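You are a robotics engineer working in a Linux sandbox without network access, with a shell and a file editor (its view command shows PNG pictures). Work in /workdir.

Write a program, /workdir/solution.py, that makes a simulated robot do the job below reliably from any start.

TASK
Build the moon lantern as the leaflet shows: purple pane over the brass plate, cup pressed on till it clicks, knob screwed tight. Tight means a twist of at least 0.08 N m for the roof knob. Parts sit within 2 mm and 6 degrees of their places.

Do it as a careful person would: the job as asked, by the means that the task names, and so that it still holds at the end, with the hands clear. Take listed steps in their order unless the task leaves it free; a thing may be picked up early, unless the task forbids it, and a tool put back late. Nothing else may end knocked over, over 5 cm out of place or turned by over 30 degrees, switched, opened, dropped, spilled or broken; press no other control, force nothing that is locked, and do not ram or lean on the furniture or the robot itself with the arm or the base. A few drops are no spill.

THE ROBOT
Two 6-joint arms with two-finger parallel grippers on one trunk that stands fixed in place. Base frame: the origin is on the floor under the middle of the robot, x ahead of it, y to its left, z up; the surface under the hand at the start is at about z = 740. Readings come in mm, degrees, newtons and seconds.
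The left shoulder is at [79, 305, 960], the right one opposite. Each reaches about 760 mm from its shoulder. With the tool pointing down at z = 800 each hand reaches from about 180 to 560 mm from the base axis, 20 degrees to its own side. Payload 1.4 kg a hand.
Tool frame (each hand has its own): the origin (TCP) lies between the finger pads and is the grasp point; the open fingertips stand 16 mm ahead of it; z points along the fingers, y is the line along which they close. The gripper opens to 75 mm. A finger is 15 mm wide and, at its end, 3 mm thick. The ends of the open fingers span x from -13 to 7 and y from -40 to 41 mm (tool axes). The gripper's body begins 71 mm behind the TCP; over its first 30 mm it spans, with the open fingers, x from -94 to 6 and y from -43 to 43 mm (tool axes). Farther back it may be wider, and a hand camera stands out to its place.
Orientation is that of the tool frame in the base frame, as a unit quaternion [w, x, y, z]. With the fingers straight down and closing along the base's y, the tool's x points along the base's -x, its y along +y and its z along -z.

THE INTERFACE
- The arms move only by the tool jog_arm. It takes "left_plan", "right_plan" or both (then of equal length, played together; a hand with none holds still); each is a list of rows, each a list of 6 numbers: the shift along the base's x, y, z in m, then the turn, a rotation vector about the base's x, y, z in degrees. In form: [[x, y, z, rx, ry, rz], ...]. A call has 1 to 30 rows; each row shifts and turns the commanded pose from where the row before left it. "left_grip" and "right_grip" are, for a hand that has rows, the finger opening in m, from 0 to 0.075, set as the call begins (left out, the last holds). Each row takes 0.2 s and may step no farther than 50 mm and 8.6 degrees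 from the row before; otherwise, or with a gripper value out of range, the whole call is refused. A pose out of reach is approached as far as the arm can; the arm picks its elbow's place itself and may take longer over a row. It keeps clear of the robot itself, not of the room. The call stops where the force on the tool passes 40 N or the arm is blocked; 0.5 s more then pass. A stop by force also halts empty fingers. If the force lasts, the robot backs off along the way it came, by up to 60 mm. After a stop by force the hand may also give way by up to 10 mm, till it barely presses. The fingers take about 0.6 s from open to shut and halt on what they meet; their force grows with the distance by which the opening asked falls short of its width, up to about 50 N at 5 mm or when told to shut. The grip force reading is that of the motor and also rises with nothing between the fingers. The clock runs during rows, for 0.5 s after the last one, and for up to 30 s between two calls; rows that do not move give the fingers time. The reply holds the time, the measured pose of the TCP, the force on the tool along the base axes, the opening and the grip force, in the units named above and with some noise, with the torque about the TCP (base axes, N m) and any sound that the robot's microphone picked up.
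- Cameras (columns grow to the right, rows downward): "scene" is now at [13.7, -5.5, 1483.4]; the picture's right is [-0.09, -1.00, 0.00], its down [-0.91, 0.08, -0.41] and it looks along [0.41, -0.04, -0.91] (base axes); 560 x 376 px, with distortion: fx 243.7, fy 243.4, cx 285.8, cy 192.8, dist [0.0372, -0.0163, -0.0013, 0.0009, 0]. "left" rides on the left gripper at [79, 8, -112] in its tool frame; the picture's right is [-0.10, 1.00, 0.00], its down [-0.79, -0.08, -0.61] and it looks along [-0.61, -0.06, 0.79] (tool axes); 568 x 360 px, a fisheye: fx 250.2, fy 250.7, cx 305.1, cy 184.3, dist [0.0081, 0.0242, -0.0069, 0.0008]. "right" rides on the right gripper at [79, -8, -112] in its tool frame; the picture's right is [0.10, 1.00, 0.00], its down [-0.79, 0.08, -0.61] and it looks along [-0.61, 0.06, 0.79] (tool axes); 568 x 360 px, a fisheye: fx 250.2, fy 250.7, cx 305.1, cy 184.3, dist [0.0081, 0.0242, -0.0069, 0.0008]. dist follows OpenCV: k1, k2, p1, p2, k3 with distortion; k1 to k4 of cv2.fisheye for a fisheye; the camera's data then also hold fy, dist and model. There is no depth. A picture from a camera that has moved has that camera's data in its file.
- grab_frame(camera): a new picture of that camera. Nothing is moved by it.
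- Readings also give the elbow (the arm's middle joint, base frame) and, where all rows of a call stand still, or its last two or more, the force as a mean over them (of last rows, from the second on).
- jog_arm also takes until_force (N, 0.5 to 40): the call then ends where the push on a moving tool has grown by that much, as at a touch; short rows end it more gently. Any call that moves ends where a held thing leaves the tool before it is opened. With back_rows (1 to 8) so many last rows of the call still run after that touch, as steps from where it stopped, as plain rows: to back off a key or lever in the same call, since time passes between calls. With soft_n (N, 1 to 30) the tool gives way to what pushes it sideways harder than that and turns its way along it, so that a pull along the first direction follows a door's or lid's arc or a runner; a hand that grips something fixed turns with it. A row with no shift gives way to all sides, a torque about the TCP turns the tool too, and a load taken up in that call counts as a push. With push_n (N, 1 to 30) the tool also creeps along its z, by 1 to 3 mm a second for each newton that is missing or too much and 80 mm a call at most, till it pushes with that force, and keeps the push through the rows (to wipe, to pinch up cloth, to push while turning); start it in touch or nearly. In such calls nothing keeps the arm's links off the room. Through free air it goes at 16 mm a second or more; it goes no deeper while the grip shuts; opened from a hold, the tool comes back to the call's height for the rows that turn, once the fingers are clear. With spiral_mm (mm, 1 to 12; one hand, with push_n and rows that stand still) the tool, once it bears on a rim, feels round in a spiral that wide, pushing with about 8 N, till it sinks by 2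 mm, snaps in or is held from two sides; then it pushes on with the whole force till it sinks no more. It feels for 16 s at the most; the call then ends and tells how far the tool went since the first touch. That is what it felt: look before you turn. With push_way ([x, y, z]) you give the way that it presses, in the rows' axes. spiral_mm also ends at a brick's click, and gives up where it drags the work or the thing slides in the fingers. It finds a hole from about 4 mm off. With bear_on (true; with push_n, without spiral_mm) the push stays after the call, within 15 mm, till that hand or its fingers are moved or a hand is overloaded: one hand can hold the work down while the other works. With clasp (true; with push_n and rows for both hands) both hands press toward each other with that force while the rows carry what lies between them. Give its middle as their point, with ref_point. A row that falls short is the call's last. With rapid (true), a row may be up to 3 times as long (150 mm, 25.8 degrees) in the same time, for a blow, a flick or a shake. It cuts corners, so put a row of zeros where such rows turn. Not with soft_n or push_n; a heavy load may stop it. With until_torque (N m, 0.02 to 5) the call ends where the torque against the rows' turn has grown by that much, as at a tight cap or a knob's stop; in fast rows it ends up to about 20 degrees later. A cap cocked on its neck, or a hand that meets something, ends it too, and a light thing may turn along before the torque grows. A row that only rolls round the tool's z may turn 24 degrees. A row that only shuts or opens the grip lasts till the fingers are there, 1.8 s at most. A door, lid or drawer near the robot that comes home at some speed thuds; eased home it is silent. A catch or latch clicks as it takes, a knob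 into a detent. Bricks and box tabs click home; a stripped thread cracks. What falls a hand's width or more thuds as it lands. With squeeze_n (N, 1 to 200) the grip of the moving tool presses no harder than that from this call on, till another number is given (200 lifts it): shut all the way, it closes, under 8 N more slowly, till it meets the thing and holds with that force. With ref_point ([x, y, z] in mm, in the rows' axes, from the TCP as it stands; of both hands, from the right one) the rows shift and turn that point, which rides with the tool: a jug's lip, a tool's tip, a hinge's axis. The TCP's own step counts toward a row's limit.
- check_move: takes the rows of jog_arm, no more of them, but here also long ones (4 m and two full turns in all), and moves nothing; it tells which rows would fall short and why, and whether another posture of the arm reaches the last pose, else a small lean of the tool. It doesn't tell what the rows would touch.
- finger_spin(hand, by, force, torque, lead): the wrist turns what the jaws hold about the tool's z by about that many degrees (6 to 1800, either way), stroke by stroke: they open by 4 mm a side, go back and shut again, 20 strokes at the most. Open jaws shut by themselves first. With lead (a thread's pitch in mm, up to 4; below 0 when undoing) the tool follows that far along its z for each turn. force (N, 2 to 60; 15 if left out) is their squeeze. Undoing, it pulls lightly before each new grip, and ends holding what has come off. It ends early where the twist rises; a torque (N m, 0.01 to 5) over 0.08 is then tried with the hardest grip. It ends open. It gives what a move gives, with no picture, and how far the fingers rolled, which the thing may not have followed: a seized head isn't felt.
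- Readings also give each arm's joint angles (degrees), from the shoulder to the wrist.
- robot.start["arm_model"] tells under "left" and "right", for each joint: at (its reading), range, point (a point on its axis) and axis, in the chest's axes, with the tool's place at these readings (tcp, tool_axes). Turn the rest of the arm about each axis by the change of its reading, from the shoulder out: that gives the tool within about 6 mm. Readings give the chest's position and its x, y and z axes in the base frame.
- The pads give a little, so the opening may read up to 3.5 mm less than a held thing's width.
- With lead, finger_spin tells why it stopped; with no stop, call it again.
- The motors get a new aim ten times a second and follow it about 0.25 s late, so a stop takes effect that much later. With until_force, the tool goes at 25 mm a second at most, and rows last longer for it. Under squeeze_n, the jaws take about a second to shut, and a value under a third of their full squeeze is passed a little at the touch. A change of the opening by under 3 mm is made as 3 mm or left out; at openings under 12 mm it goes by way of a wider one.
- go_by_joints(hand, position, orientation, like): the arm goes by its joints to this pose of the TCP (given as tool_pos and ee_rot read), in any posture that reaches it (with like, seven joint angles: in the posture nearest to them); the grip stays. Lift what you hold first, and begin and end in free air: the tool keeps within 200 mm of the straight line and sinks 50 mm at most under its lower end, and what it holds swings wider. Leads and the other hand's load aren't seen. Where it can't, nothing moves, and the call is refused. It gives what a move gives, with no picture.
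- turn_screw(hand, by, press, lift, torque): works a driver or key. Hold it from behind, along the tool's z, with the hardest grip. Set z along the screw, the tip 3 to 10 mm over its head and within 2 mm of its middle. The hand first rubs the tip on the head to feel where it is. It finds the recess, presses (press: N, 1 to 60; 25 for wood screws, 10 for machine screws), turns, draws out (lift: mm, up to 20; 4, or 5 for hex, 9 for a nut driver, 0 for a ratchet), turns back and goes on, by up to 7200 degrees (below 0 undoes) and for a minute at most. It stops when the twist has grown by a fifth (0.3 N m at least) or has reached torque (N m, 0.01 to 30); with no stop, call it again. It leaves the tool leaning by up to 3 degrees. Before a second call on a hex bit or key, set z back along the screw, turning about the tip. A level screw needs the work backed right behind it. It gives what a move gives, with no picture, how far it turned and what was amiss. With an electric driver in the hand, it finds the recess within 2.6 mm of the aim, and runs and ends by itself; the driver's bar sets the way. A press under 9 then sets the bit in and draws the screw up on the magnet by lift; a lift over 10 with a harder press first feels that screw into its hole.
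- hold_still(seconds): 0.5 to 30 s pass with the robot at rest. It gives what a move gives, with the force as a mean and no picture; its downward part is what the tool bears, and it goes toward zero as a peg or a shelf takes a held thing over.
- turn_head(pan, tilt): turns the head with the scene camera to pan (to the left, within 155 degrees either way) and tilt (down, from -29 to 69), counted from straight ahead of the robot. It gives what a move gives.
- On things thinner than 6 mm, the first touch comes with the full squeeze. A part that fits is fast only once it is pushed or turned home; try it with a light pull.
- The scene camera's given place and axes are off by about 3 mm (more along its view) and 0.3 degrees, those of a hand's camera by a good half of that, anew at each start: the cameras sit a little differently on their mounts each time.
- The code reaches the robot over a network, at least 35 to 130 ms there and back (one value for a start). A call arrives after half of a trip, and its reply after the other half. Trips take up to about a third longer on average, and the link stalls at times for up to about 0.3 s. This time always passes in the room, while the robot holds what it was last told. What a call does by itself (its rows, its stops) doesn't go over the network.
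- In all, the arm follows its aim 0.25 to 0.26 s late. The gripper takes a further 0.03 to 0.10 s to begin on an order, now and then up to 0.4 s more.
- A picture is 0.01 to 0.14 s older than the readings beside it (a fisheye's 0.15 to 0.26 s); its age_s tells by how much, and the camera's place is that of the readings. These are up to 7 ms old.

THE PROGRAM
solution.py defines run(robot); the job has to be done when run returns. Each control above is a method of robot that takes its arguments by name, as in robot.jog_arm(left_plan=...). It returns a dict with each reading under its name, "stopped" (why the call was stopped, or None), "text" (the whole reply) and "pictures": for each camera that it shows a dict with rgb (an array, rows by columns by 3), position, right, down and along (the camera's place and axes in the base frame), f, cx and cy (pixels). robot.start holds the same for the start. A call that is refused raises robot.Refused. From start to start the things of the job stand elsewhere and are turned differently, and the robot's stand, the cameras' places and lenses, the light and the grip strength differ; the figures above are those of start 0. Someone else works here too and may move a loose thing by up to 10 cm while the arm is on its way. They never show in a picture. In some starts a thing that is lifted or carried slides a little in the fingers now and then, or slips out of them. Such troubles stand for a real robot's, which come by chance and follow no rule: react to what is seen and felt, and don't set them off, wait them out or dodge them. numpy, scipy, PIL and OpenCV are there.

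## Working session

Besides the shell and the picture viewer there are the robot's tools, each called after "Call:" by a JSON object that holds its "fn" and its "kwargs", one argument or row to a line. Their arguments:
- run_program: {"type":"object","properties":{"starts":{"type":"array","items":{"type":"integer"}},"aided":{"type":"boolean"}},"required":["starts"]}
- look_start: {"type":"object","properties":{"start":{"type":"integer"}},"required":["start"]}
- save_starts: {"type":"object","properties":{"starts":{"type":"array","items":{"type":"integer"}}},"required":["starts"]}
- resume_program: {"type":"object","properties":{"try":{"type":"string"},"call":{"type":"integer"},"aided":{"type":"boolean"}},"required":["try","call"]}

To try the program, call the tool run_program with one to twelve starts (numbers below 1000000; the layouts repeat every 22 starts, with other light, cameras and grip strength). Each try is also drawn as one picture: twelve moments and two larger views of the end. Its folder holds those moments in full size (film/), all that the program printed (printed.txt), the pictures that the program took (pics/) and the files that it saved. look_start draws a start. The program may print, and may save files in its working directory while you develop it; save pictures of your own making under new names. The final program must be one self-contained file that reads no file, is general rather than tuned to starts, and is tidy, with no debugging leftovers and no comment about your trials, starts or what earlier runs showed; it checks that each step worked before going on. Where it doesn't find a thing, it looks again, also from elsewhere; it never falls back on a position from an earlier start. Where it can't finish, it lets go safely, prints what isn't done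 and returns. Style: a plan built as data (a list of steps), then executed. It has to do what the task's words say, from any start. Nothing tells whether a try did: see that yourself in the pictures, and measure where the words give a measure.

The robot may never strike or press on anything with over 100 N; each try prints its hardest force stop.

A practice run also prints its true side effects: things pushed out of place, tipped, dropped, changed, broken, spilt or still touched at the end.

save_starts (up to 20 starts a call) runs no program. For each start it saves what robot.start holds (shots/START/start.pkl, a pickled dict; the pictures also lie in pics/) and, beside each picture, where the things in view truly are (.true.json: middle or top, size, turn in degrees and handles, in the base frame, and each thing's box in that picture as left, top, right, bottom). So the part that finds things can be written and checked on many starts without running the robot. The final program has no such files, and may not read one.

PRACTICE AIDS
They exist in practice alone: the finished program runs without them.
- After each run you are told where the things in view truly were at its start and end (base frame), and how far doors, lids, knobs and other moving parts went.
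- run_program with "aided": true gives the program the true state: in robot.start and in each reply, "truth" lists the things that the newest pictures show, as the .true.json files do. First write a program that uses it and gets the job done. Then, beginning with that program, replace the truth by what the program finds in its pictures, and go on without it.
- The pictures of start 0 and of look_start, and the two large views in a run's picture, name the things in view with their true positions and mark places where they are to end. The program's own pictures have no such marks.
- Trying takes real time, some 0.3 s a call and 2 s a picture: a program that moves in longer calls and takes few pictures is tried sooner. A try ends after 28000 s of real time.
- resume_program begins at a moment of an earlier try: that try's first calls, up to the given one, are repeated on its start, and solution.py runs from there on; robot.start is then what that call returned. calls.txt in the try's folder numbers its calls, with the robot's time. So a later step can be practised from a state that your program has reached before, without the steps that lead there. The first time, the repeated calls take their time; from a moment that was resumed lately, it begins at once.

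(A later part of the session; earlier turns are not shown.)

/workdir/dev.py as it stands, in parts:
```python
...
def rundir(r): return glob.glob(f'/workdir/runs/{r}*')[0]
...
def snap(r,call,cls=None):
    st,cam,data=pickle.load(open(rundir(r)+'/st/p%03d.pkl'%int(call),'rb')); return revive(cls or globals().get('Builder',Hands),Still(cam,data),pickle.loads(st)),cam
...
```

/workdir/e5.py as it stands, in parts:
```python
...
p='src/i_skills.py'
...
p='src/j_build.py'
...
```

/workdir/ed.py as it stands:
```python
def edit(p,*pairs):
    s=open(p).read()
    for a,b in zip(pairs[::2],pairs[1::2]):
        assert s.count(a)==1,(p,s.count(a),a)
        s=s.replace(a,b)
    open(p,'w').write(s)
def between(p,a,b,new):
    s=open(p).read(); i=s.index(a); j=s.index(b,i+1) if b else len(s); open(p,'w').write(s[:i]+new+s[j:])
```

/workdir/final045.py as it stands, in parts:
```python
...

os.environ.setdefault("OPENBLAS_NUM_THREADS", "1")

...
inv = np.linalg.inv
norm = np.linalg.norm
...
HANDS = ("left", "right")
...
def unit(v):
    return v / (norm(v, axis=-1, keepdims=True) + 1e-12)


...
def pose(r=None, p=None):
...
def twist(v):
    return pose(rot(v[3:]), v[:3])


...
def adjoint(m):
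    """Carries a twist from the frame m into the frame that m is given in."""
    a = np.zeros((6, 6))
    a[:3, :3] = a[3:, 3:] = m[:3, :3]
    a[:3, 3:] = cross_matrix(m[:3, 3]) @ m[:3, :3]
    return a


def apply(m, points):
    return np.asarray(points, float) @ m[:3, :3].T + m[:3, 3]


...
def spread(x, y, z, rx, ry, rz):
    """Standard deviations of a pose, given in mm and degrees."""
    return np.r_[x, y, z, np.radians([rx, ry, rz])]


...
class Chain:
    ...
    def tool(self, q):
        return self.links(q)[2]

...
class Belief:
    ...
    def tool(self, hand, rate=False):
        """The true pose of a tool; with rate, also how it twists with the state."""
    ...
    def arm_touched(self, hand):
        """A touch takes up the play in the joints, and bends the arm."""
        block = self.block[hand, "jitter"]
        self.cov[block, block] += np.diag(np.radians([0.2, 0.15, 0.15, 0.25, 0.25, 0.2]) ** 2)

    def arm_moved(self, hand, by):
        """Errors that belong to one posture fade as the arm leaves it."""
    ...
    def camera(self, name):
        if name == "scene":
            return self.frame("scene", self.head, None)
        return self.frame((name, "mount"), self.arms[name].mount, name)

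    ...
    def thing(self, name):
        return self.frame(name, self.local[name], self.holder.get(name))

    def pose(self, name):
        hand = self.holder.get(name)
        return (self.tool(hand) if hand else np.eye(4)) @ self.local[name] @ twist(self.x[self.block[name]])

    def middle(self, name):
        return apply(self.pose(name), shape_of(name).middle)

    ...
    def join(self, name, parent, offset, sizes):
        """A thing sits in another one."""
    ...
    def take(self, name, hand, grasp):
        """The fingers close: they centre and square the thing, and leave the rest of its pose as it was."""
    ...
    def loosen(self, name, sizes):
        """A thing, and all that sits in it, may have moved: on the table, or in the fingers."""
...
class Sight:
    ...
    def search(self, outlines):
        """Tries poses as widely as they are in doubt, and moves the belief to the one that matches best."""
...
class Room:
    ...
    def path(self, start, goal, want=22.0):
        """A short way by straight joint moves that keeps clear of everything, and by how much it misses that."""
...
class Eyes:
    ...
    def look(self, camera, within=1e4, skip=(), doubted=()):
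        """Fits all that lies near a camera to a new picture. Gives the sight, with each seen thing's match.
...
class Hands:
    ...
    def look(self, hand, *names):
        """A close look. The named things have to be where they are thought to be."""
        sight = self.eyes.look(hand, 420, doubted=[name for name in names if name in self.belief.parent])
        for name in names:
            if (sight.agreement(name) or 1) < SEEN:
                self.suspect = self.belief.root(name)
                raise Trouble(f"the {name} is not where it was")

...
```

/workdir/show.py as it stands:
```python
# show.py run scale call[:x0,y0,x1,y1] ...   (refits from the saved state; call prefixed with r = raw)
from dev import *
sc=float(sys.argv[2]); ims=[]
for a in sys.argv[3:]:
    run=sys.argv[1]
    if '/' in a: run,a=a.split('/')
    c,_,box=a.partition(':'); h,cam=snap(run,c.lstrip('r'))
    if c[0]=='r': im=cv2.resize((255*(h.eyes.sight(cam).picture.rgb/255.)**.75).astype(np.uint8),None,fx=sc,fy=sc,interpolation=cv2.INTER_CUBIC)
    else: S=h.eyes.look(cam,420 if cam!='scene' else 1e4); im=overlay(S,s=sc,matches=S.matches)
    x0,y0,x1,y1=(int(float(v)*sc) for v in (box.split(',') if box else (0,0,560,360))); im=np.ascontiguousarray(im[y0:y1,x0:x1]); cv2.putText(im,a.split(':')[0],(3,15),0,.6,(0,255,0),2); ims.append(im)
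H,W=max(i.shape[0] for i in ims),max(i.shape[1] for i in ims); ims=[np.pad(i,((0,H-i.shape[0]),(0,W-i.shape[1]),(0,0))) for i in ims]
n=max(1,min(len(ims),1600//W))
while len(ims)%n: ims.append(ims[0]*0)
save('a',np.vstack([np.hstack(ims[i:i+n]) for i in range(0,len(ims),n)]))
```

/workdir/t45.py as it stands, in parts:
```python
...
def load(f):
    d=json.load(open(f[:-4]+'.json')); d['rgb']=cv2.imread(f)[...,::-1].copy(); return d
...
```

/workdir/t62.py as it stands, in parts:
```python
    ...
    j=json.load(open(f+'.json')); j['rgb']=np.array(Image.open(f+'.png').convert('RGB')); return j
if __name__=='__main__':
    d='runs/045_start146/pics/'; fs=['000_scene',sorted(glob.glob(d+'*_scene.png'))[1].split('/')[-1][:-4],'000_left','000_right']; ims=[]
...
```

```bash
cd /workdir && cat > t66.py <<'E'
from dev import *
run=sys.argv[1]; name=sys.argv[2]; L=pickle.load(open(rundir(run)+'/log.pkl','rb'))
for c in map(int,sys.argv[3:]):
    h,cam=snap(run,c); b=h.belief
    def show(tag):
        P=b.pose(name); T=b.tool(cam); G=inv(T)@P
        _,ch=b.thing(name); tc=b.tool(cam,rate=True)[1]; r=adjoint(inv(T))@(ch-tc); sd=np.sqrt(np.diag(r@b.cov@r.T))*[1,1,1,57,57,57]
        tip=apply(P,np.array([0,0,-12.]))
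        print(c,tag,'mid',apply(P,np.array([0,0,49.])).round(1),'axis°',(P[:2,2]*57.3).round(1),'tip in tool',apply(inv(T),tip).round(1),'ang in tool %.1f'%np.degrees(np.arctan2(G[0,2],-G[2,2])),'sd',sd.round(1))
    show('pre ')
    S=h.eyes.look(cam,420); show('post')
    r=L[c-1][3]; m=b.middle(name)
    print('    ',{k:round(float(v),2) for k,v in S.matches.items()},[(t['centre'],t['yaw'],t['tilt']) for t in r['truth'] if 'grooved' in t['name'] and norm(np.array(t['centre'])-m)<20])
E
python t66.py 048_start148 "post 4" 211 213 215 217 220 223 225 228 236; python show.py 048_start148 3.2 217:220,20,400,280 220:220,20,400,280 223:220,20,400,280 228:220,20,400,280
```

```text
211 pre  mid [601.6  57.3 808.9] axis° [ 0.  -0.1] tip in tool [ 47.3  -1.6 110. ] ang in tool -49.7 sd [2.1 1.8 1.4 0.5 0.3 0.5]
211 post mid [600.6  57.2 808.8] axis° [-0.  -0.1] tip in tool [ 47.3  -4.  109.7] ang in tool -49.8 sd [0.7 0.5 0.8 0.4 0.2 0.3]
     {'post rack': 0.7, 'post 3': 0.86, 'post 4': 0.92, 'crown': 0.87, 'knob': 0.92} [([595.0, 60.0, 809.0], 3.0, 0)]
213 pre  mid [600.6  57.2 808.8] axis° [-0.  -0.1] tip in tool [ 62.1   1.8 101. ] ang in tool -50.8 sd [1.1 0.8 0.9 0.4 0.3 0.4]
213 post mid [600.1  57.1 808.7] axis° [-0.1 -0.1] tip in tool [ 63.2   2.5 100.5] ang in tool -50.8 sd [0.6 0.4 0.8 0.4 0.2 0.3]
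     {'post rack': 0.72, 'post 4': 0.88, 'crown': 0.95} [([595.0, 60.0, 809.0], 3.0, 0)]
215 pre  mid [600.1  57.1 808.7] axis° [-0.1 -0.1] tip in tool [59.1 -2.9 58.5] ang in tool -50.9 sd [1.5 1.1 1.  0.4 0.3 0.4]
215 post mid [600.   57.2 808.8] axis° [-0.1 -0.1] tip in tool [59.4 -1.4 58.2] ang in tool -50.8 sd [0.6 0.2 0.7 0.4 0.2 0.3]
     {'post rack': 0.81, 'post 4': 0.78} [([595.0, 60.0, 809.0], 3.0, 0)]
217 pre  mid [600.   57.2 808.8] axis° [-0.1 -0.1] tip in tool [54.5  0.  45.7] ang in tool -49.9 sd [1.3 1.  0.9 0.4 0.3 0.4]
217 post mid [599.8  57.  808.8] axis° [-0.1 -0.1] tip in tool [55.9 -0.6 45.9] ang in tool -50.0 sd [0.5 0.2 0.7 0.4 0.2 0.3]
     {'post rack': 0.86, 'post 4': 0.82} [([595.0, 60.0, 809.0], 3.0, 0)]
220 pre  mid [597.4  55.5 826.2] axis° [0.9 0.6] tip in tool [56.3 -0.  45.8] ang in tool -50.0 sd [0.9 0.2 1.  0.4 1.1 0.4]
220 post mid [598.1  56.7 829.4] axis° [-0.5  0.2] tip in tool [55.3  0.1 46.2] ang in tool -48.9 sd [0.7 0.2 0.9 0.3 0.8 0.3]
     {'post rack': 0.89, 'post 4': 0.85} [([593.0, 58.0, 826.0], 4.0, 1)]
223 pre  mid [423.4 -88.1 845.9] axis° [ 1.5 -0.8] tip in tool [55.3  0.1 46.2] ang in tool -48.9 sd [0.7 0.2 0.9 0.3 0.9 0.3]
223 post mid [424.1 -89.6 844.7] axis° [ 1.4 -1.3] tip in tool [55.5  0.2 46.1] ang in tool -48.3 sd [0.6 0.2 0.8 0.3 0.7 0.3]
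     {'post 1': 0.96, 'post 2': 0.92, 'post 4': 0.83, 'base': 0.87, 'crown': 0.94, 'cup': 0.63, 'candle': 0.82} [([422.0, -90.0, 846.0], 79.0, 2)]
225 pre  mid [426.1 -88.6 828.7] axis° [ 0.7 -0.1] tip in tool [55.5  0.2 46.1] ang in tool -48.3 sd [0.6 0.2 0.8 0.3 0.7 0.3]
225 post mid [425.3 -87.8 828.7] axis° [ 0.6 -0.7] tip in tool [55.3  0.2 46.4] ang in tool -47.8 sd [0.6 0.1 0.7 0.3 0.7 0.3]
     {'post 1': 0.95, 'post 2': 0.93, 'post 4': 0.83, 'base': 0.83, 'crown': 0.93, 'cup': 0.66, 'candle': 0.79} [([423.0, -87.0, 830.0], 79.0, 2)]
228 pre  mid [426.2 -87.6 828. ] axis° [-0.   0.2] tip in tool [55.3  0.2 46.4] ang in tool -47.8 sd [0.6 0.1 0.7 0.3 0.7 0.3]
228 post mid [426.  -87.7 828. ] axis° [-0.1 -0.2] tip in tool [55.3  0.2 46.4] ang in tool -47.4 sd [0.5 0.1 0.7 0.3 0.6 0.3]
     {'post 1': 0.96, 'post 2': 0.95, 'post 4': 0.82, 'base': 0.81, 'crown': 0.91, 'cup': 0.68, 'candle': 0.74} [([424.0, -87.0, 830.0], 79.0, 2)]
236 pre  mid [426.9 -89.3 828.7] axis° [-0.  -0.2] tip in tool [55.3  0.2 46.4] ang in tool -47.4 sd [0.5 0.1 0.7 0.3 0.6 0.3]
236 post mid [426.5 -89.3 828.5] axis° [ 0.  -0.4] tip in tool [55.3  0.2 46.4] ang in tool -47.2 sd [0.5 0.1 0.7 0.3 0.6 0.2]
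     {'post 1': 0.96, 'post 2': 0.94, 'post 4': 0.84, 'base': 0.82, 'crown': 0.93, 'cup': 0.65, 'candle': 0.78} [([424.0, -88.0, 830.0], 79.0, 2)]
```

View /workdir/v/a.png

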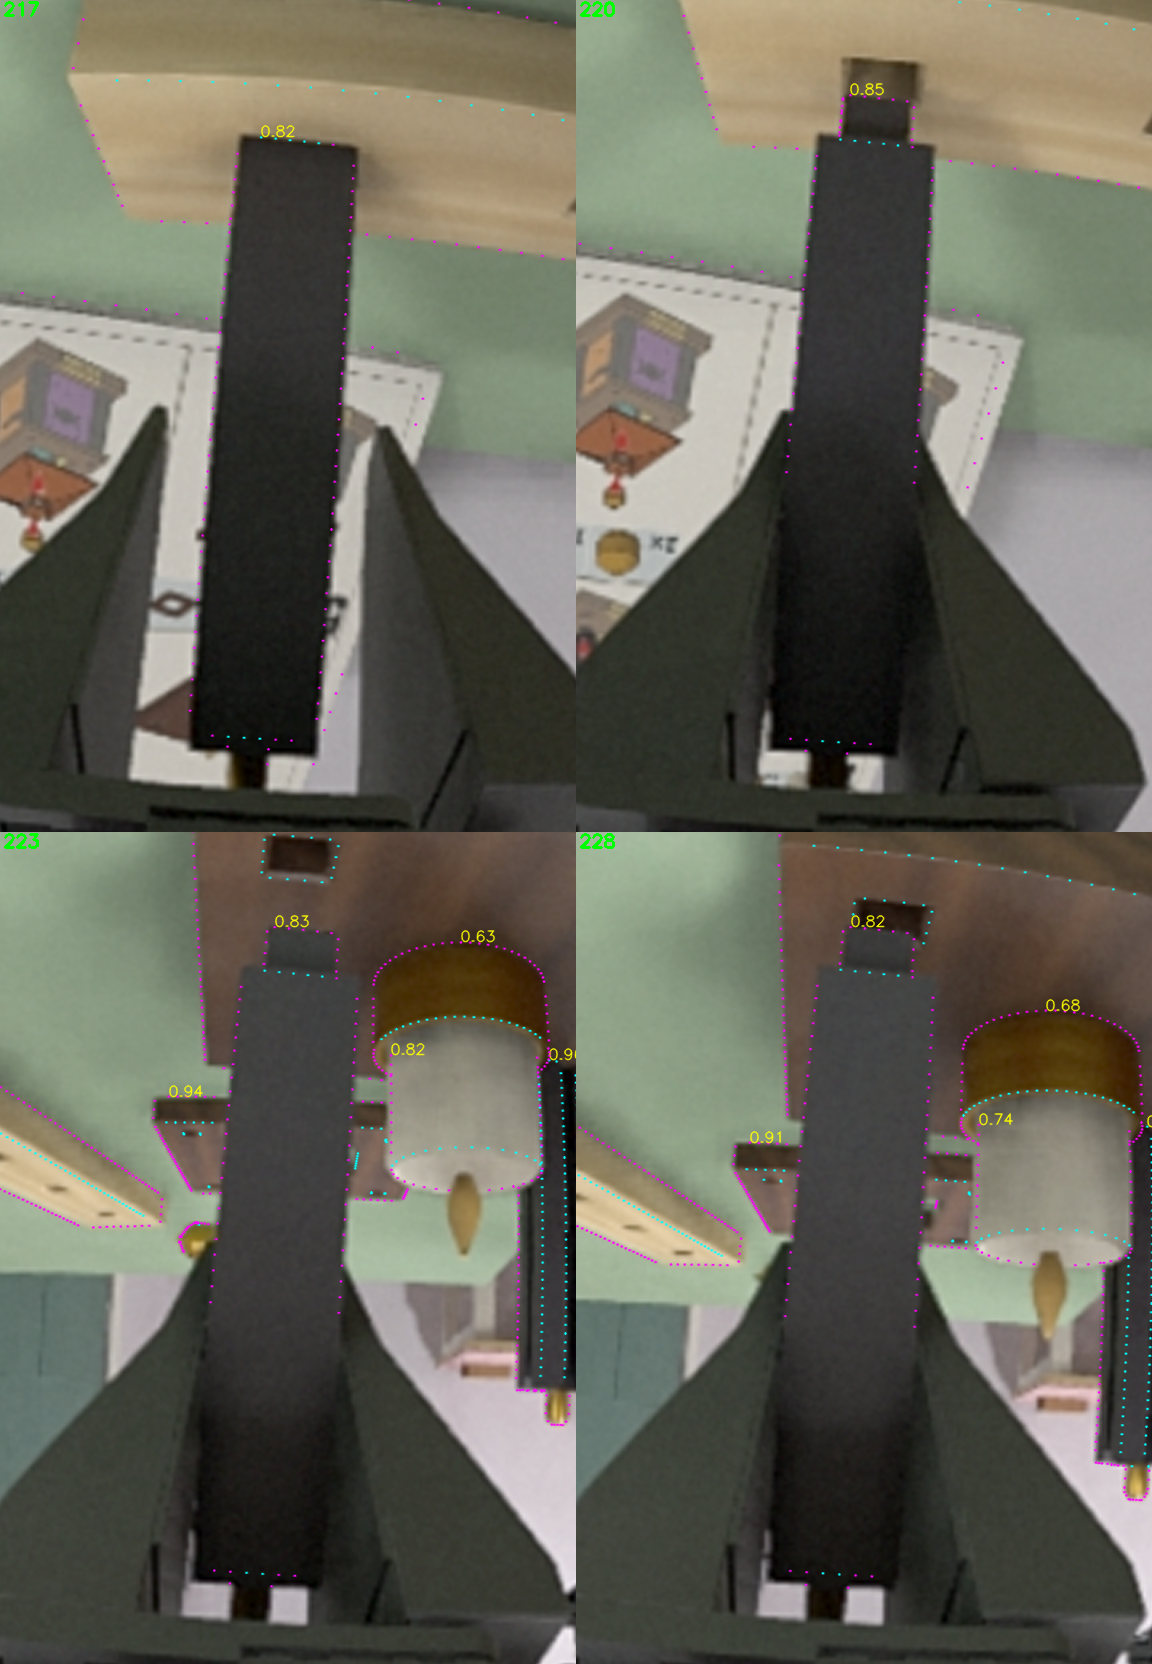

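```bash
cd /workdir && sed -n 141,150p runs/048_start148/notes.txt | cut -c1-170; ls runs/048_start148/st | grep '^p\(19\|20\)' | tr '\n' ' '; python t66.py 048_start148 "post 4" 205 207 | cut -c1-220;  python show.py 048_start148 2.6 205:180,0,480,260 207:180,0,480,260 211:180,0,480,260 215:180,0,480,260
```

```text
[186] NUDGE post rack 5.19 [19.6,-4.1,0.0,-0.0,0.0,-11.9]
[186] travel left [561.0,66.0,870.0] 1 0
[188] pick post 4 [2.7,-1.9,-0.4]
[191]   at [4.7,2.3,1.1]
[192]   at [-5.8,-2.6,-2.1]
[193]   at [-2.9,-0.4,0.0]
[194]   at [-1.7,0.1,-0.5]
[196]   width 19.1
[207]   slid [-2.9,-0.8,-0.1,-0.1,-0.0,6.8]
[207] PLAN post 4 6.65 right 50.0
p190.pkl p195.pkl p205.pkl p207.pkl 205 pre  mid [593.6  56.8 809. ] axis° [0. 0.] tip in tool [42.6 -1.5 46.6] ang in tool -40.6 sd [5.  4.6 4.2 2.2 0.3 2.5]
205 post mid [603.1  57.  808.9] axis° [ 0. -0.] tip in tool [39.3 -0.6 54.5] ang in tool -41.1 sd [0.6 0.3 1.1 0.5 0.3 0.5]
     {'post rack': 0.86, 'post 4': 0.85} [([595.0, 59.0, 809.0], 0.0, 0)]
207 pre  mid [603.1  57.  808.9] axis° [ 0. -0.] tip in tool [ 35.4   0.4 115.7] ang in tool -40.7 sd [1.5 1.4 1.2 0.5 0.3 0.6]
207 post mid [601.6  57.3 808.9] axis° [ 0.  -0.1] tip in tool [ 37.    1.5 114.7] ang in tool -40.8 sd [0.7 0.5 0.8 0.4 0.2 0.4]
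     {'post rack': 0.78, 'post 3': 0.88, 'post 4': 0.9} [([595.0, 60.0, 809.0], 3.0, 0)]
```

View /workdir/v/a.png

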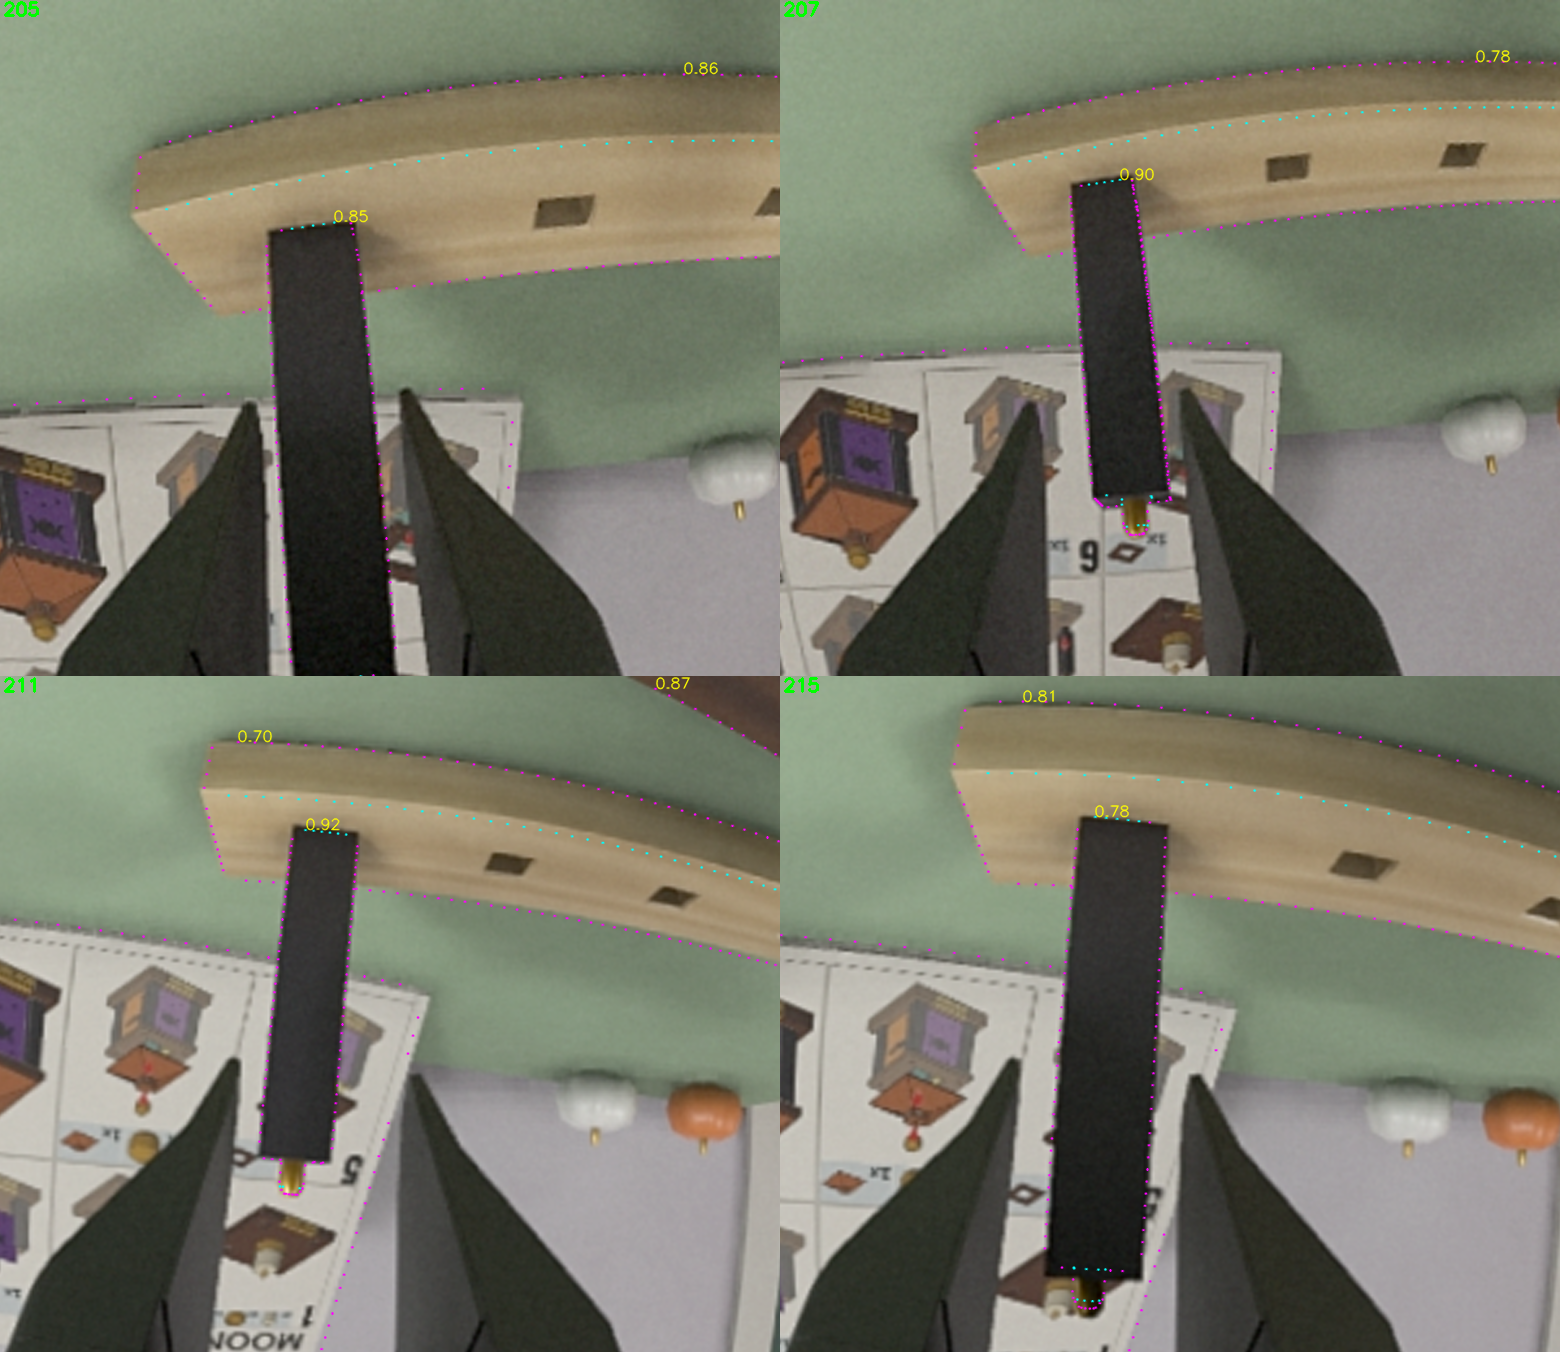

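```bash
cd /workdir && cat > t67.py <<'E'
import glob,re,collections
tot=collections.Counter(); blk=collections.Counter()
for f in sorted(glob.glob('runs/03[3-9]_*/notes.txt')+glob.glob('runs/04[0-9]_*/notes.txt')):
    cur=None; ev=[]; last=None; pr=[]; nud=False
    for l in open(f):
        if 'NUDGE' in l: nud=True
        m=re.search(r'PLAN (post \d|\w+) (\S+) (\w+) (\S+)',l)
        if m: cur=m.group(1),m.group(3),m.group(4); ev=[]
        m=re.search(r' dip .* (\[[-\d.,]+\])$',l)
        if m: last=m.group(1)
        m=re.search(r'press (\d+) \[[-\d.]+,[-\d.]+,([-\d.]+)',l)
        if m: pr.append(m.group(2))
        m=re.search(r'\[(\d+)\] +BLOCKED (\S+) (\S+)',l)
        if m: ev.append(last); pr=[]; c=m.group(1)
        if re.search(r'\] +after',l) and cur:
            k=cur[0].split()[0]; k='pane' if k in('purple','orange','teal','yellow') else k
            tot[k]+=1; blk[k,min(len(ev),3)]+=1
            if len(ev)>=2 and k!='pane' or len(ev)>=3: print(f[5:17],c,cur,'N' if nud else '',len(ev),' '.join(ev[:6]),'->',last)
            ev=[]; pr=[]; nud=False
print({k:(n,[blk[k,i] for i in range(4)]) for k,n in tot.items()})
E
python t67.py
```

```text
033_start49/ 215 ('post 2', 'left', '20.0')  4 [-1.7] [-1.5] [-1.8] [-1.7] -> [-4.4]
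033_start49/ 280 ('post 4', 'left', '20.0')  3 [-2.3] [-2.4] [-1.9] -> [-4.4]
033_start56/ 141 ('post 1', 'left', '20.0')  2 [-2.2] [-2.4] -> [-7.1]
034_start50/ 329 ('yellow', 'right', '10.0')  4 [9.4,-1.1] [9.1,-1.1] [8.1,-2.0] [8.4,-2.2] -> [-4.3,-13.4]
035_start81/ 240 ('post 4', 'right', '30.0')  6 [-1.5] [-1.5] [-1.6] [-1.5] [-2.0] [-1.6] -> [-3.3]
035_start93/ 177 ('post 1', 'left', '30.0') N 3 [-2.6] [-2.5] [-2.4] -> [-3.0]
037_start104 259 ('post 3', 'left', '30.0')  3 [-3.2] [-3.2] [-3.1] -> [-3.1]
037_start107 198 ('post 4', 'left', '10.0')  2 [-3.2] [-3.1] -> [-4.2]
039_start117 214 ('post 4', 'left', '20.0')  3 [-3.1] [-3.7] [-3.3] -> [-3.2]
048_start148 344 ('post 4', 'right', '50.0') N 13 [-2.5] [-2.6] [-2.4] [-2.7] [-2.3] [-2.6] -> [-4.8]
{'cup': (54, [50, 4, 0, 0]), 'candle': (54, [50, 4, 0, 0]), 'post': (216, [192, 15, 2, 7]), 'pane': (212, [206, 4, 1, 1]), 'crown': (52, [52, 0, 0, 0]), 'roof': (52, [52, 0, 0, 0]), 'knob': (50, [50, 0, 0, 0])}
```

```bash
cd /workdir && cat > t68.py <<'E'
from dev import *
run,name='048_start148','post 4'
for c in (217,220,223,228,236,244):
  for sz in (0,spread(1.5,0,1.5,.1,1.5,.1),spread(3,0,3,.1,3,.1)):
    h,cam=snap(run,c); b=h.belief
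    if name in b.holder: b.loosen(name,sz+np.zeros(6))
    elif np.any(sz): b.loosen('post rack',spread(1,1,0,0,0,.3)*sz[0]); b.arm_touched(cam)
    S=h.eyes.look(cam,420); P=b.pose(name); T=b.tool(cam); G=inv(T)@P; tip=apply(P,np.array([0,0,-12.]))
    print(c,np.max(sz),'tip',tip.round(1),'axis°',(P[:2,2]*57.3).round(1),'tip in tool',apply(inv(T),tip).round(1),'ang %.1f'%np.degrees(np.arctan2(G[0,2],-G[2,2])),round(S.matches[name],2))
E
python t68.py; cat src/f_arm.py | sed -n 1,175p
```

```text
217 0 tip [599.9  57.1 747.8] axis° [-0.1 -0.1] tip in tool [55.9 -0.6 45.9] ang -50.0 0.82
217 1.5 tip [598.5  56.2 747.8] axis° [-0.1 -0.1] tip in tool [56.6 -0.3 43.5] ang -50.0 0.93
217 3.0 tip [596.9  56.  747.8] axis° [-0.1 -0.1] tip in tool [56.8 -0.3 42.5] ang -49.8 0.94
220 0 tip [598.7  56.5 768.4] axis° [-0.5  0.2] tip in tool [55.3  0.1 46.2] ang -48.9 0.85
220 1.5 tip [597.4  56.3 769.5] axis° [-0.7  0.2] tip in tool [55.3  0.  44.5] ang -48.7 0.86
220 3.0 tip [597.8  56.4 769.3] axis° [-3.2  0. ] tip in tool [55.1  0.1 45. ] ang -46.2 0.9
223 0 tip [422.6 -88.2 783.8] axis° [ 1.4 -1.3] tip in tool [55.5  0.2 46.1] ang -48.3 0.83
223 1.5 tip [422.4 -89.3 784.5] axis° [ 1.3 -1.7] tip in tool [55.6  0.2 44.8] ang -47.9 0.85
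223 3.0 tip [422.3 -89.6 784.8] axis° [ 1.1 -2.8] tip in tool [55.7  0.2 44.3] ang -46.8 0.88
228 0 tip [426.1 -87.5 767. ] axis° [-0.1 -0.2] tip in tool [55.3  0.2 46.4] ang -47.4 0.82
228 1.5 tip [425.8 -89.  768.2] axis° [-0. -0.] tip in tool [55.5  0.2 44.5] ang -47.6 0.86
228 3.0 tip [425.8 -89.  768.2] axis° [-0.3 -1.4] tip in tool [55.5  0.2 44.5] ang -46.2 0.88
236 0 tip [426.4 -88.9 767.5] axis° [ 0.  -0.4] tip in tool [55.3  0.2 46.4] ang -47.2 0.84
236 1.5 tip [426.2 -90.1 768.4] axis° [-0.  -0.5] tip in tool [55.4  0.2 44.9] ang -47.1 0.86
236 3.0 tip [426.1 -90.7 768.7] axis° [-0.1 -0.9] tip in tool [55.6  0.2 44.3] ang -46.7 0.89
244 0 tip [424.8 -90.2 769. ] axis° [ 0.  -0.3] tip in tool [55.2  0.2 46.4] ang -47.1 0.84
244 1.5 tip [424.5 -91.4 769.9] axis° [ 0.  -0.3] tip in tool [55.4  0.2 44.8] ang -47.1 0.87
244 3.0 tip [424.5 -91.6 770.1] axis° [-0.2 -1.2] tip in tool [55.4  0.2 44.5] ang -46.1 0.89


# ---------------------------------------------------------------- driving an arm

class Trouble(Exception):
    """Something did not go as planned."""


STILL = np.radians([0.06, 0.1, 0.2, 0.2, 0.2, 0.3])  # smaller moves are left out, as a joint would jump past them
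STROKE = np.radians([0.8, 1.3, 1.3, 1.3, 1.1, 1.1])  # after a move this long, a joint trails by its usual lag
STIFFNESS = np.array([90, 90, 90, 25, 10, 10]) * 1e3  # N mm per radian
SHOULDER = np.eye(6)[1]


class Arm:
    """Sends joint paths as rows, leading each joint by its friction, and keeps the readings."""

    def __init__(self, robot, hand):
        self.robot, self.hand, self.chain = robot, hand, Chain(robot.start, hand)
        self.belief, self.q, self.slack, self.friction = None, None, np.zeros(6), np.ones(6)
        self.read(robot.start)
        self.aim = self.q.copy()
        self.mount = inv(self.chain.tool(self.q)) @ Picture(hand, robot.start["pictures"][hand]).told

    def read(self, reply):
        q = self.chain.joints(reply[self.hand + "_joint angles"])
        rate = self.chain.jacobian(q)[:3]
        miss = reply[self.hand + "_tool_pos"] - self.chain.tool(q)[:3, 3]
        q = q + rate.T @ np.linalg.solve(rate @ rate.T + 200 ** 2 * np.eye(3), miss)
        if self.belief:
            self.slack = np.clip(self.slack + (q - self.q) / np.radians(0.25), -1, 1)
            self.belief.arm_moved(self.hand, q - self.q)
        self.q, self.width, self.reply = q, reply[self.hand + "_width"], reply

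    def lag(self, q):
        """How far friction, which grows with the weight that a joint bears, keeps it behind its command."""
        points, axes, tool = self.chain.links(q)
        shoulder, elbow, wrist = np.cross(axes[1], points[1:4] - [points[4], points[4], tool[:3, 3]])[:, 2]
        return self.friction * np.radians([0.45, max(shoulder / 250, 0.7), max(elbow / 240, 0.9),
                                           0.82 + max(wrist, 0) / 400, 0.87, 0.88])

    def send(self, aims, pace=1.0, rest=0, grip=None, **options):
        """Leads the command through the given postures. Gives the last reply."""
        path = [self.aim]
        for aim in aims:
            tools = self.chain.tool(np.linspace(path[-1], aim, 9))
            way = norm(np.diff(tools[:, :3, 3], axis=0), axis=1).max()
            angle = np.degrees(norm(np.diff(tools[:, :3, :3], axis=0), axis=(1, 2)).max() / np.sqrt(2))
            path += list(np.linspace(path[-1], aim, 1 + max(1, int(np.ceil(8 * max(way / 45, angle / 8) / pace))))[1:])
        path += [path[-1]] * rest
        tools = self.chain.tool(np.array(path))
        rows = [[*(b[:3, 3] - a[:3, 3]) / 1000, *np.degrees(rotvec(b[:3, :3] @ a[:3, :3].T))] for a, b in zip(tools, tools[1:])]
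        if grip is not None:
            options[self.hand + "_grip"] = grip / 1000
        for first in range(0, len(rows), 30):
            self.read(self.robot.jog_arm(**{self.hand + "_plan": rows[first:first + 30]}, **options))
            self.aim = path[min(first + 30, len(rows))]
            if self.reply["stopped"]:
                self.aim = self.q.copy()
                break
        return self.reply

    def follow(self, postures, free=True, **options):
        """Moves through true postures and then takes the lead off. In free air, it learns from what is left over."""
        belief, aims, stroke = self.belief, [], np.zeros(6)
        true, here, slack, lead = belief.posture(self.hand), self.q, self.slack, self.aim - self.q
        for goal in postures:
            moving = np.abs(goal - true) > STILL
            sign = np.where(moving, np.sign(goal - true), slack)
            stroke = stroke * (sign == slack) + moving * np.abs(goal - true)
            true, slack = np.where(moving, goal, true), sign
            wanted = np.where(moving, self.lag(here) * slack, lead)
            if np.abs(wanted - lead).max() > 0.01:
                aims.append(here + 0.2 * lead + 0.8 * wanted)
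            here = np.where(moving, belief.reading_for(self.hand, goal), here)
            lead = np.where(moving, self.lag(here) * slack, lead)
            aims.append(here + lead)
        reply = self.send(aims + [aims[-1]] * 2 + [here], **options)
        if reply["stopped"] or np.abs(self.q - here).max() > 0.09 and free:
            self.aim = self.q.copy()
            raise Trouble(f"the {self.hand} arm {reply['stopped'] or 'came to rest off its aim'}")
        self.slack = np.where(stroke > STROKE / 2, slack, self.slack)
        if free:
            short = (here - self.q) * (stroke > STROKE / 2)
            SHORT.append((self.hand, options.get("pace"), short * slack, stroke, self.friction, here))  #D
            rate = 0.1 if options["pace"] < 0.3 else 0.02
            self.friction = np.clip(self.friction + rate * short * slack / self.lag(here), 0.6, 1.6)
            self.aim = self.aim - np.where(np.abs(short) > 0.4 * self.lag(here), 0.6, 0.3) * short
        return reply

    def drag(self, postures):
        """Moves against a drag, which bends the wrist: what one step leaves undone is added to the next."""
        extra = np.zeros(6)
        for goal in postures + postures[-1:]:
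            self.follow([goal + extra], False, pace=0.15)
            extra = np.clip(extra + 0.6 * (goal - self.belief.posture(self.hand)), -0.1, 0.1)

    def sink(self, angle, rows=6):
        """Lowers the hand by the shoulder alone, so that no other joint jumps."""
        start = np.maximum(self.aim, self.q + 1.1 * self.lag(self.q)) * SHOULDER + self.aim * (1 - SHOULDER)
        return self.send([(self.aim + start) / 2, *np.linspace(start, start + SHOULDER * angle, rows)], rest=1)

    def press(self, force, point, rows=4):
        """Bears down on a point with about this force; with none, takes the load off."""
        wrench = np.r_[-force * UP, np.cross(point - self.chain.tool(self.q)[:3, 3], -force * UP)]
        lead = self.chain.jacobian(self.q).T @ wrench / STIFFNESS
        aim = self.q + lead + np.clip(2 * lead, -self.lag(self.q), self.lag(self.q))
        return self.send(np.linspace(self.aim, aim, rows + 1)[1:], rest=1)

    def grip(self, width, **options):
        return self.send([], rest=1, grip=width, **options)
```

```bash
cd /workdir && nproc && cat > t69.py <<'E'
import os; os.environ['OMP_NUM_THREADS']=os.environ['OPENBLAS_NUM_THREADS']='1'
from dev import *
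import re
from multiprocessing import Pool
cv2.setNumThreads(1)
def note(*a): pass
def cases():
    out=[]
    for f in sorted(glob.glob('runs/03[3-9]_*/notes.txt')+glob.glob('runs/048_*/notes.txt')):
        d=os.path.dirname(f); ps=sorted(int(p[-7:-4]) for p in glob.glob(d+'/st/p???.pkl')); cur=None
        for l in open(f):
            if not l.startswith('['): continue
            c=int(l[1:l.index(']')])
            m=re.search(r'PLAN (post \d|\w+) (\S+) (\w+) (\S+)',l)
            if m: cur=dict(run=d[5:],name=m.group(1),hand=m.group(3),lean=m.group(4),blocked=0,plan=c) if m.group(1).startswith('post') and m.group(3)!='None' else None
            if not cur: continue
            if 'TROUBLE' in l or 'SAG' in l or 'NUDGE' in l: cur=None; continue
            if ' width ' in l: cur['close']=c
            if ' dip ' in l: cur.setdefault('dip',c)
            if 'BLOCKED' in l: cur['blocked']+=1
            m=re.search(r'press \d+ (\[\S+\])',l)
            if m: cur['seated']=np.array(eval(m.group(1)))
            if re.search(r'\] +after',l):
                cur['pre']=[p for p in ps if cur['plan']<p<cur['close']][-2:]; cur['post']=[p for p in ps if cur['close']<p<cur['dip']]; out.append(cur); cur=None
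    return out
def replay(k,rack=(0,0),base=0,held=0):
    name,hand=k['name'],k['hand']; h=None
    for i,c in enumerate(k['pre']+k['post']):
        g,cam=snap(k['run'],c)
        if cam!=hand: continue
        if h is None: h=g; b=h.belief
        else:
            if c==k['post'][0]:
                b.take(name,hand,GR(b,name,hand,g.belief))
            a=h.arms[hand]; b.arm_moved(hand,g.arms[hand].q-a.q)
            for n in HANDS: h.arms[n].__dict__.update({x:getattr(g.arms[n],x) for x in('q','aim','width')})
            h.eyes.robot=g.eyes.robot
            if c in k['post'][:2]: b.loosen(name,spread(0.15,0,0.15,0.05,0.3,0.05))
        if i<2 and rack[i]: b.loosen('post rack',spread(1,1,0,0,0,.3)*rack[i])
        if i==2 and held: b.loosen(name,spread(1,0,1,0,.5,0)*held)
        if i==3 and base: b.loosen('base',spread(1,1,0,0,0,.3)*base)
        h.eyes.look(hand,420)
    place=b.pose('base')@g.chosen_seat; view=unit(((b.middle(name)-b.camera(hand)[0][:3,3])@place[:3,:3])[:2])
    return apply(inv(place)@b.pose(name),np.array([0,0,-12.])),view,g,place
def GR(b,name,hand,later):
    return inv(later.local[name])
VAR=eval(sys.argv[1]) if len(sys.argv)>1 else []
def one(k):
    try:
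        g,cam=snap(k['run'],k['post'][-1]); g.eyes.look(cam,420); place=g.belief.pose('base')@g.chosen_seat
        logged=apply(inv(place)@g.belief.pose(k['name']),np.array([0,0,-12.]))
        s=k['seated']; err=apply(twist(s/[1,1,1,57,57,57]),np.array([0,0,-12.]))+[0,0,12]; true=logged-err
        R=[replay(k,**v) for v in VAR]; view=R[0][1]; M=np.array([[*view,0],[-view[1],view[0],0],[0,0,1]])
        return k,np.array([M@err]+[M@(r[0]-true) for r in R])
    except Exception as e: return k,repr(e)
if __name__=='__main__':
    C=cases(); C=[k for i,k in enumerate(C) if k['blocked'] or i%int(sys.argv[2])==0]; t=time.time()
    with Pool(os.cpu_count()) as p: R=p.map(one,C,1)
    print(len(C),time.time()-t,[r for k,r in R if isinstance(r,str)][:3]); R=[x for x in R if not isinstance(x[1],str)]
    pickle.dump(R,open('t69.pkl','wb'))
    for k,e in R:
        if k['blocked']>1: print(k['run'],k['name'],k['lean'],k['blocked'],'along',e[:,0].round(1),'across',e[:,1].round(1))
    for tag,sel in(('free',lambda k:not k['blocked']),('blocked',lambda k:k['blocked'])):
        E=np.array([e for k,e in R if sel(k)]); print(tag,len(E),'mean',E.mean(0).T.round(2).tolist(),'\n  rms',np.sqrt((E**2).mean(0)).T.round(2).tolist())
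E
timeout 560 python t69.py "[{},dict(rack=(0,2)),dict(rack=(3,3)),dict(rack=(0,2),base=1.5)]" 3
```

```text
2
     SHIFTED knob 0.55 0.68
     SHIFTED knob 0.44 0.67
     SHIFTED knob 0.55 0.68
     SHIFTED knob 0.53 0.73
     SHIFTED knob 0.53 0.73
     SHIFTED knob 0.53 0.73
     SHIFTED knob 0.48 0.91
     SHIFTED knob 0.48 0.91
     SHIFTED crown 0.54 0.68
     SHIFTED crown 0.54 0.68
     SHIFTED knob 0.6 0.72
     SHIFTED knob 0.6 0.72
     SHIFTED knob 0.6 0.72
     SHIFTED knob 0.57 0.67
     SHIFTED knob 0.57 0.67
     SHIFTED knob 0.57 0.67
75 376.42019391059875 []
033_start49 post 2 20.0 4 along [-1.2 -1.3 -1.3 -1.3 -0.3] across [0.1 0.1 0.1 0.1 0.4]
033_start49 post 4 20.0 3 along [-0.  -0.1  0.   0.1  0. ] across [-0.6 -0.6 -0.6 -0.6 -0.5]
033_start56 post 1 20.0 2 along [-0.4 -0.4 -0.4 -0.4 -0.3] across [-0.7 -0.7 -0.7 -0.6 -0.6]
035_start93 post 1 30.0 3 along [ 1.8 -2.1 -2.5 -2.6 -2.8] across [-1.4 -1.4 -1.5 -1.5 -1.3]
048_start148 post 4 50.0 13 along [3.3 3.2 1.1 1.  1.1] across [2.3 2.3 2.3 2.3 2.3]
free 57 mean [[-0.4, -0.33, -0.37, -0.39, -0.36], [-0.47, -0.47, -0.48, -0.47, -0.47], [-0.87, -0.86, -0.86, -0.85, -0.87]] 
  rms [[0.85, 0.78, 0.84, 0.83, 0.82], [1.37, 1.37, 1.37, 1.37, 1.37], [1.25, 1.24, 1.24, 1.23, 1.24]]
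blocked 18 mean [[-0.21, -0.52, -0.47, -0.47, -0.48], [0.11, 0.12, 0.13, 0.13, 0.16], [-0.61, -0.63, -0.61, -0.59, -0.64]] 
  rms [[1.32, 1.3, 1.11, 1.1, 1.13], [1.07, 1.06, 1.08, 1.07, 1.07], [1.11, 1.22, 1.13, 1.13, 1.1]]
```

```bash
cd /workdir && cat > t70.py <<'E'
import glob,re,collections,numpy as np
ok=collections.defaultdict(list); bad=collections.defaultdict(list)
for f in sorted(glob.glob('runs/03[3-9]_*/notes.txt')+glob.glob('runs/04[0-9]_*/notes.txt')):
    cur=None; pr=[]; last=None
    for l in open(f):
        m=re.search(r'PLAN (post|\w+)',l)
        if m: cur=m.group(1); cur='pane' if cur in('purple','orange','teal','yellow') else cur; pr=[]
        m=re.search(r' dip .* (\[[-\d.,]+\])$',l)
        if m: last=m.group(1)
        m=re.search(r'press (\d+) \[([-\d.]+),([-\d.]+),([-\d.]+)',l)
        if m: pr.append(float(m.group(4))); side=np.hypot(float(m.group(2)),float(m.group(3)))
        if 'BLOCKED' in l: bad[cur].append(pr); pr=[]
        if re.search(r'\] +after',l) and cur: ok[cur].append((pr,last,side,f[5:17])); pr=[]
for k in ('post','candle','crown','roof','pane'):
    print(k,'final',np.percentile([p[-1] for p,*_ in ok[k]],[0,5,50,95,99,100]).round(1),'aside',np.percentile([s for _,_,s,_ in ok[k]],[50,95,100]).round(1))
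    print('  slow',[(p,l) for p,l,s,r in ok[k] if len(p)>1 and p[1]>(5 if k=='post' else 4)][:14])
    print('  blocked',[p for p in bad[k] if p][:50:3])
E
python t70.py; timeout 400 python t69.py "[dict(rack=(0,2)),dict(rack=(0,2),held=1.5),dict(held=1.5)]" 8 | grep -v SHIFTED
```

```text
post final [-4.6 -2.6 -0.7  0.6  0.7  1.1] aside [1.1 2.5 4.6]
  slow [([6.1, 5.8, -4.6], '[-4.0]'), ([8.4, 8.1, -1.5], '[-3.2]'), ([10.3, 10.1, -0.2], '[-1.5]'), ([8.4, 8.3, -1.4], '[-3.1]'), ([9.2, 8.9, -1.1], '[-2.6]'), ([8.5, 7.9, -2.1], '[-2.9]'), ([9.0, 7.3, -0.7], '[-2.5]')]
  blocked [[10.2, 10.2, 9.6], [10.2, 10.2, 9.7], [8.7, 8.6, 8.1], [8.8, 8.6, -0.8], [8.5, 8.5, 8.2], [8.2, 8.2, 7.5], [7.3, 7.2, -2.7], [9.2, 9.0, -0.6], [9.0, 8.9, 8.2], [8.7, 8.7, 8.0], [8.9, 8.9, 8.0], [8.8, 8.8, 7.9]]
candle final [-6.9 -2.2 -0.4  1.   1.6  1.7] aside [ 2.1  4.9 15.5]
  slow [([5.5, 4.4, 1.5], '[-3.7]'), ([7.5, 7.3, -1.2], '[-3.0]'), ([7.7, 7.5, -0.5], '[-2.9]')]
  blocked [[5.5, 4.2, -0.3]]
crown final [-2.8 -2.5 -0.1  0.6  0.6  0.7] aside [1.3 2.3 2.9]
  slow []
  blocked []
roof final [-1.4 -0.9  0.2  0.7  1.   1.3] aside [0.9 1.8 2.3]
  slow []
  blocked []
pane final [-1.8 -1.3 -0.3  0.7  2.1  3.2] aside [1.6 2.7 4.8]
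  slow [([5.5, 5.2, 2.5], '[-3.1,-10.7]')]
  blocked []
36 124.88073182106018 []
033_start49 post 2 20.0 4 along [-1.2 -1.3 -1.4 -1.4] across [0.1 0.1 0.1 0.1]
033_start49 post 4 20.0 3 along [-0.   0.  -0.1 -0.1] across [-0.6 -0.6 -0.6 -0.6]
033_start56 post 1 20.0 2 along [-0.4 -0.4 -0.4 -0.4] across [-0.7 -0.7 -0.7 -0.7]
035_start93 post 1 30.0 3 along [ 1.8 -2.5  0.5  1.4] across [-1.4 -1.5 -1.5 -1.4]
048_start148 post 4 50.0 13 along [3.3 1.1 1.2 1.2] across [2.3 2.3 2.3 2.3]
free 18 mean [[-0.28, -0.17, 0.01, -0.02], [-0.79, -0.78, -0.78, -0.78], [-0.89, -0.89, -0.85, -0.84]] 
  rms [[0.85, 0.91, 0.74, 0.78], [1.39, 1.38, 1.39, 1.39], [1.31, 1.3, 1.27, 1.26]]
blocked 18 mean [[-0.21, -0.47, -0.3, -0.29], [0.11, 0.13, 0.13, 0.12], [-0.61, -0.61, -0.44, -0.44]] 
  rms [[1.32, 1.11, 0.98, 1.02], [1.07, 1.08, 1.07, 1.07], [1.11, 1.13, 0.89, 0.95]]
```

```bash
cd /workdir && python - <<'E'
from ed import *
edit('t69.py','base=0,held=0)','base=0,held=0,every=0)',"        if i==3 and base:","        if i>2 and every: b.loosen(name,spread(1,0,1,0,.5,0)*every)\n        if i==3 and base:")
E
timeout 500 python t69.py "[dict(held=1.5),dict(held=2.5),dict(held=1.5,every=1)]" 5 | grep -v SHIFTED
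```

```text
49 162.0681128501892 []
033_start49 post 2 20.0 4 along [-1.2 -1.4 -1.4 -1.5] across [0.1 0.1 0.1 0.1]
033_start49 post 4 20.0 3 along [-0.  -0.1 -0.1 -0.3] across [-0.6 -0.6 -0.6 -0.6]
033_start56 post 1 20.0 2 along [-0.4 -0.4 -0.4 -0.8] across [-0.7 -0.7 -0.7 -0.7]
035_start93 post 1 30.0 3 along [1.8 1.4 0.5 0.7] across [-1.4 -1.4 -1.4 -1.5]
048_start148 post 4 50.0 13 along [3.3 1.2 1.4 1.2] across [2.3 2.3 2.3 2.3]
free 31 mean [[-0.3, -0.29, -0.31, -0.64], [-0.24, -0.24, -0.24, -0.25], [-0.77, -0.66, -0.83, -0.61]] 
  rms [[0.85, 0.94, 0.96, 1.05], [1.44, 1.44, 1.44, 1.44], [1.13, 1.09, 1.28, 1.07]]
blocked 18 mean [[-0.21, -0.29, -0.19, -0.71], [0.11, 0.12, 0.13, 0.11], [-0.61, -0.44, -0.54, -0.5]] 
  rms [[1.32, 1.02, 1.06, 1.19], [1.07, 1.07, 1.07, 1.08], [1.11, 0.95, 1.27, 0.93]]
```

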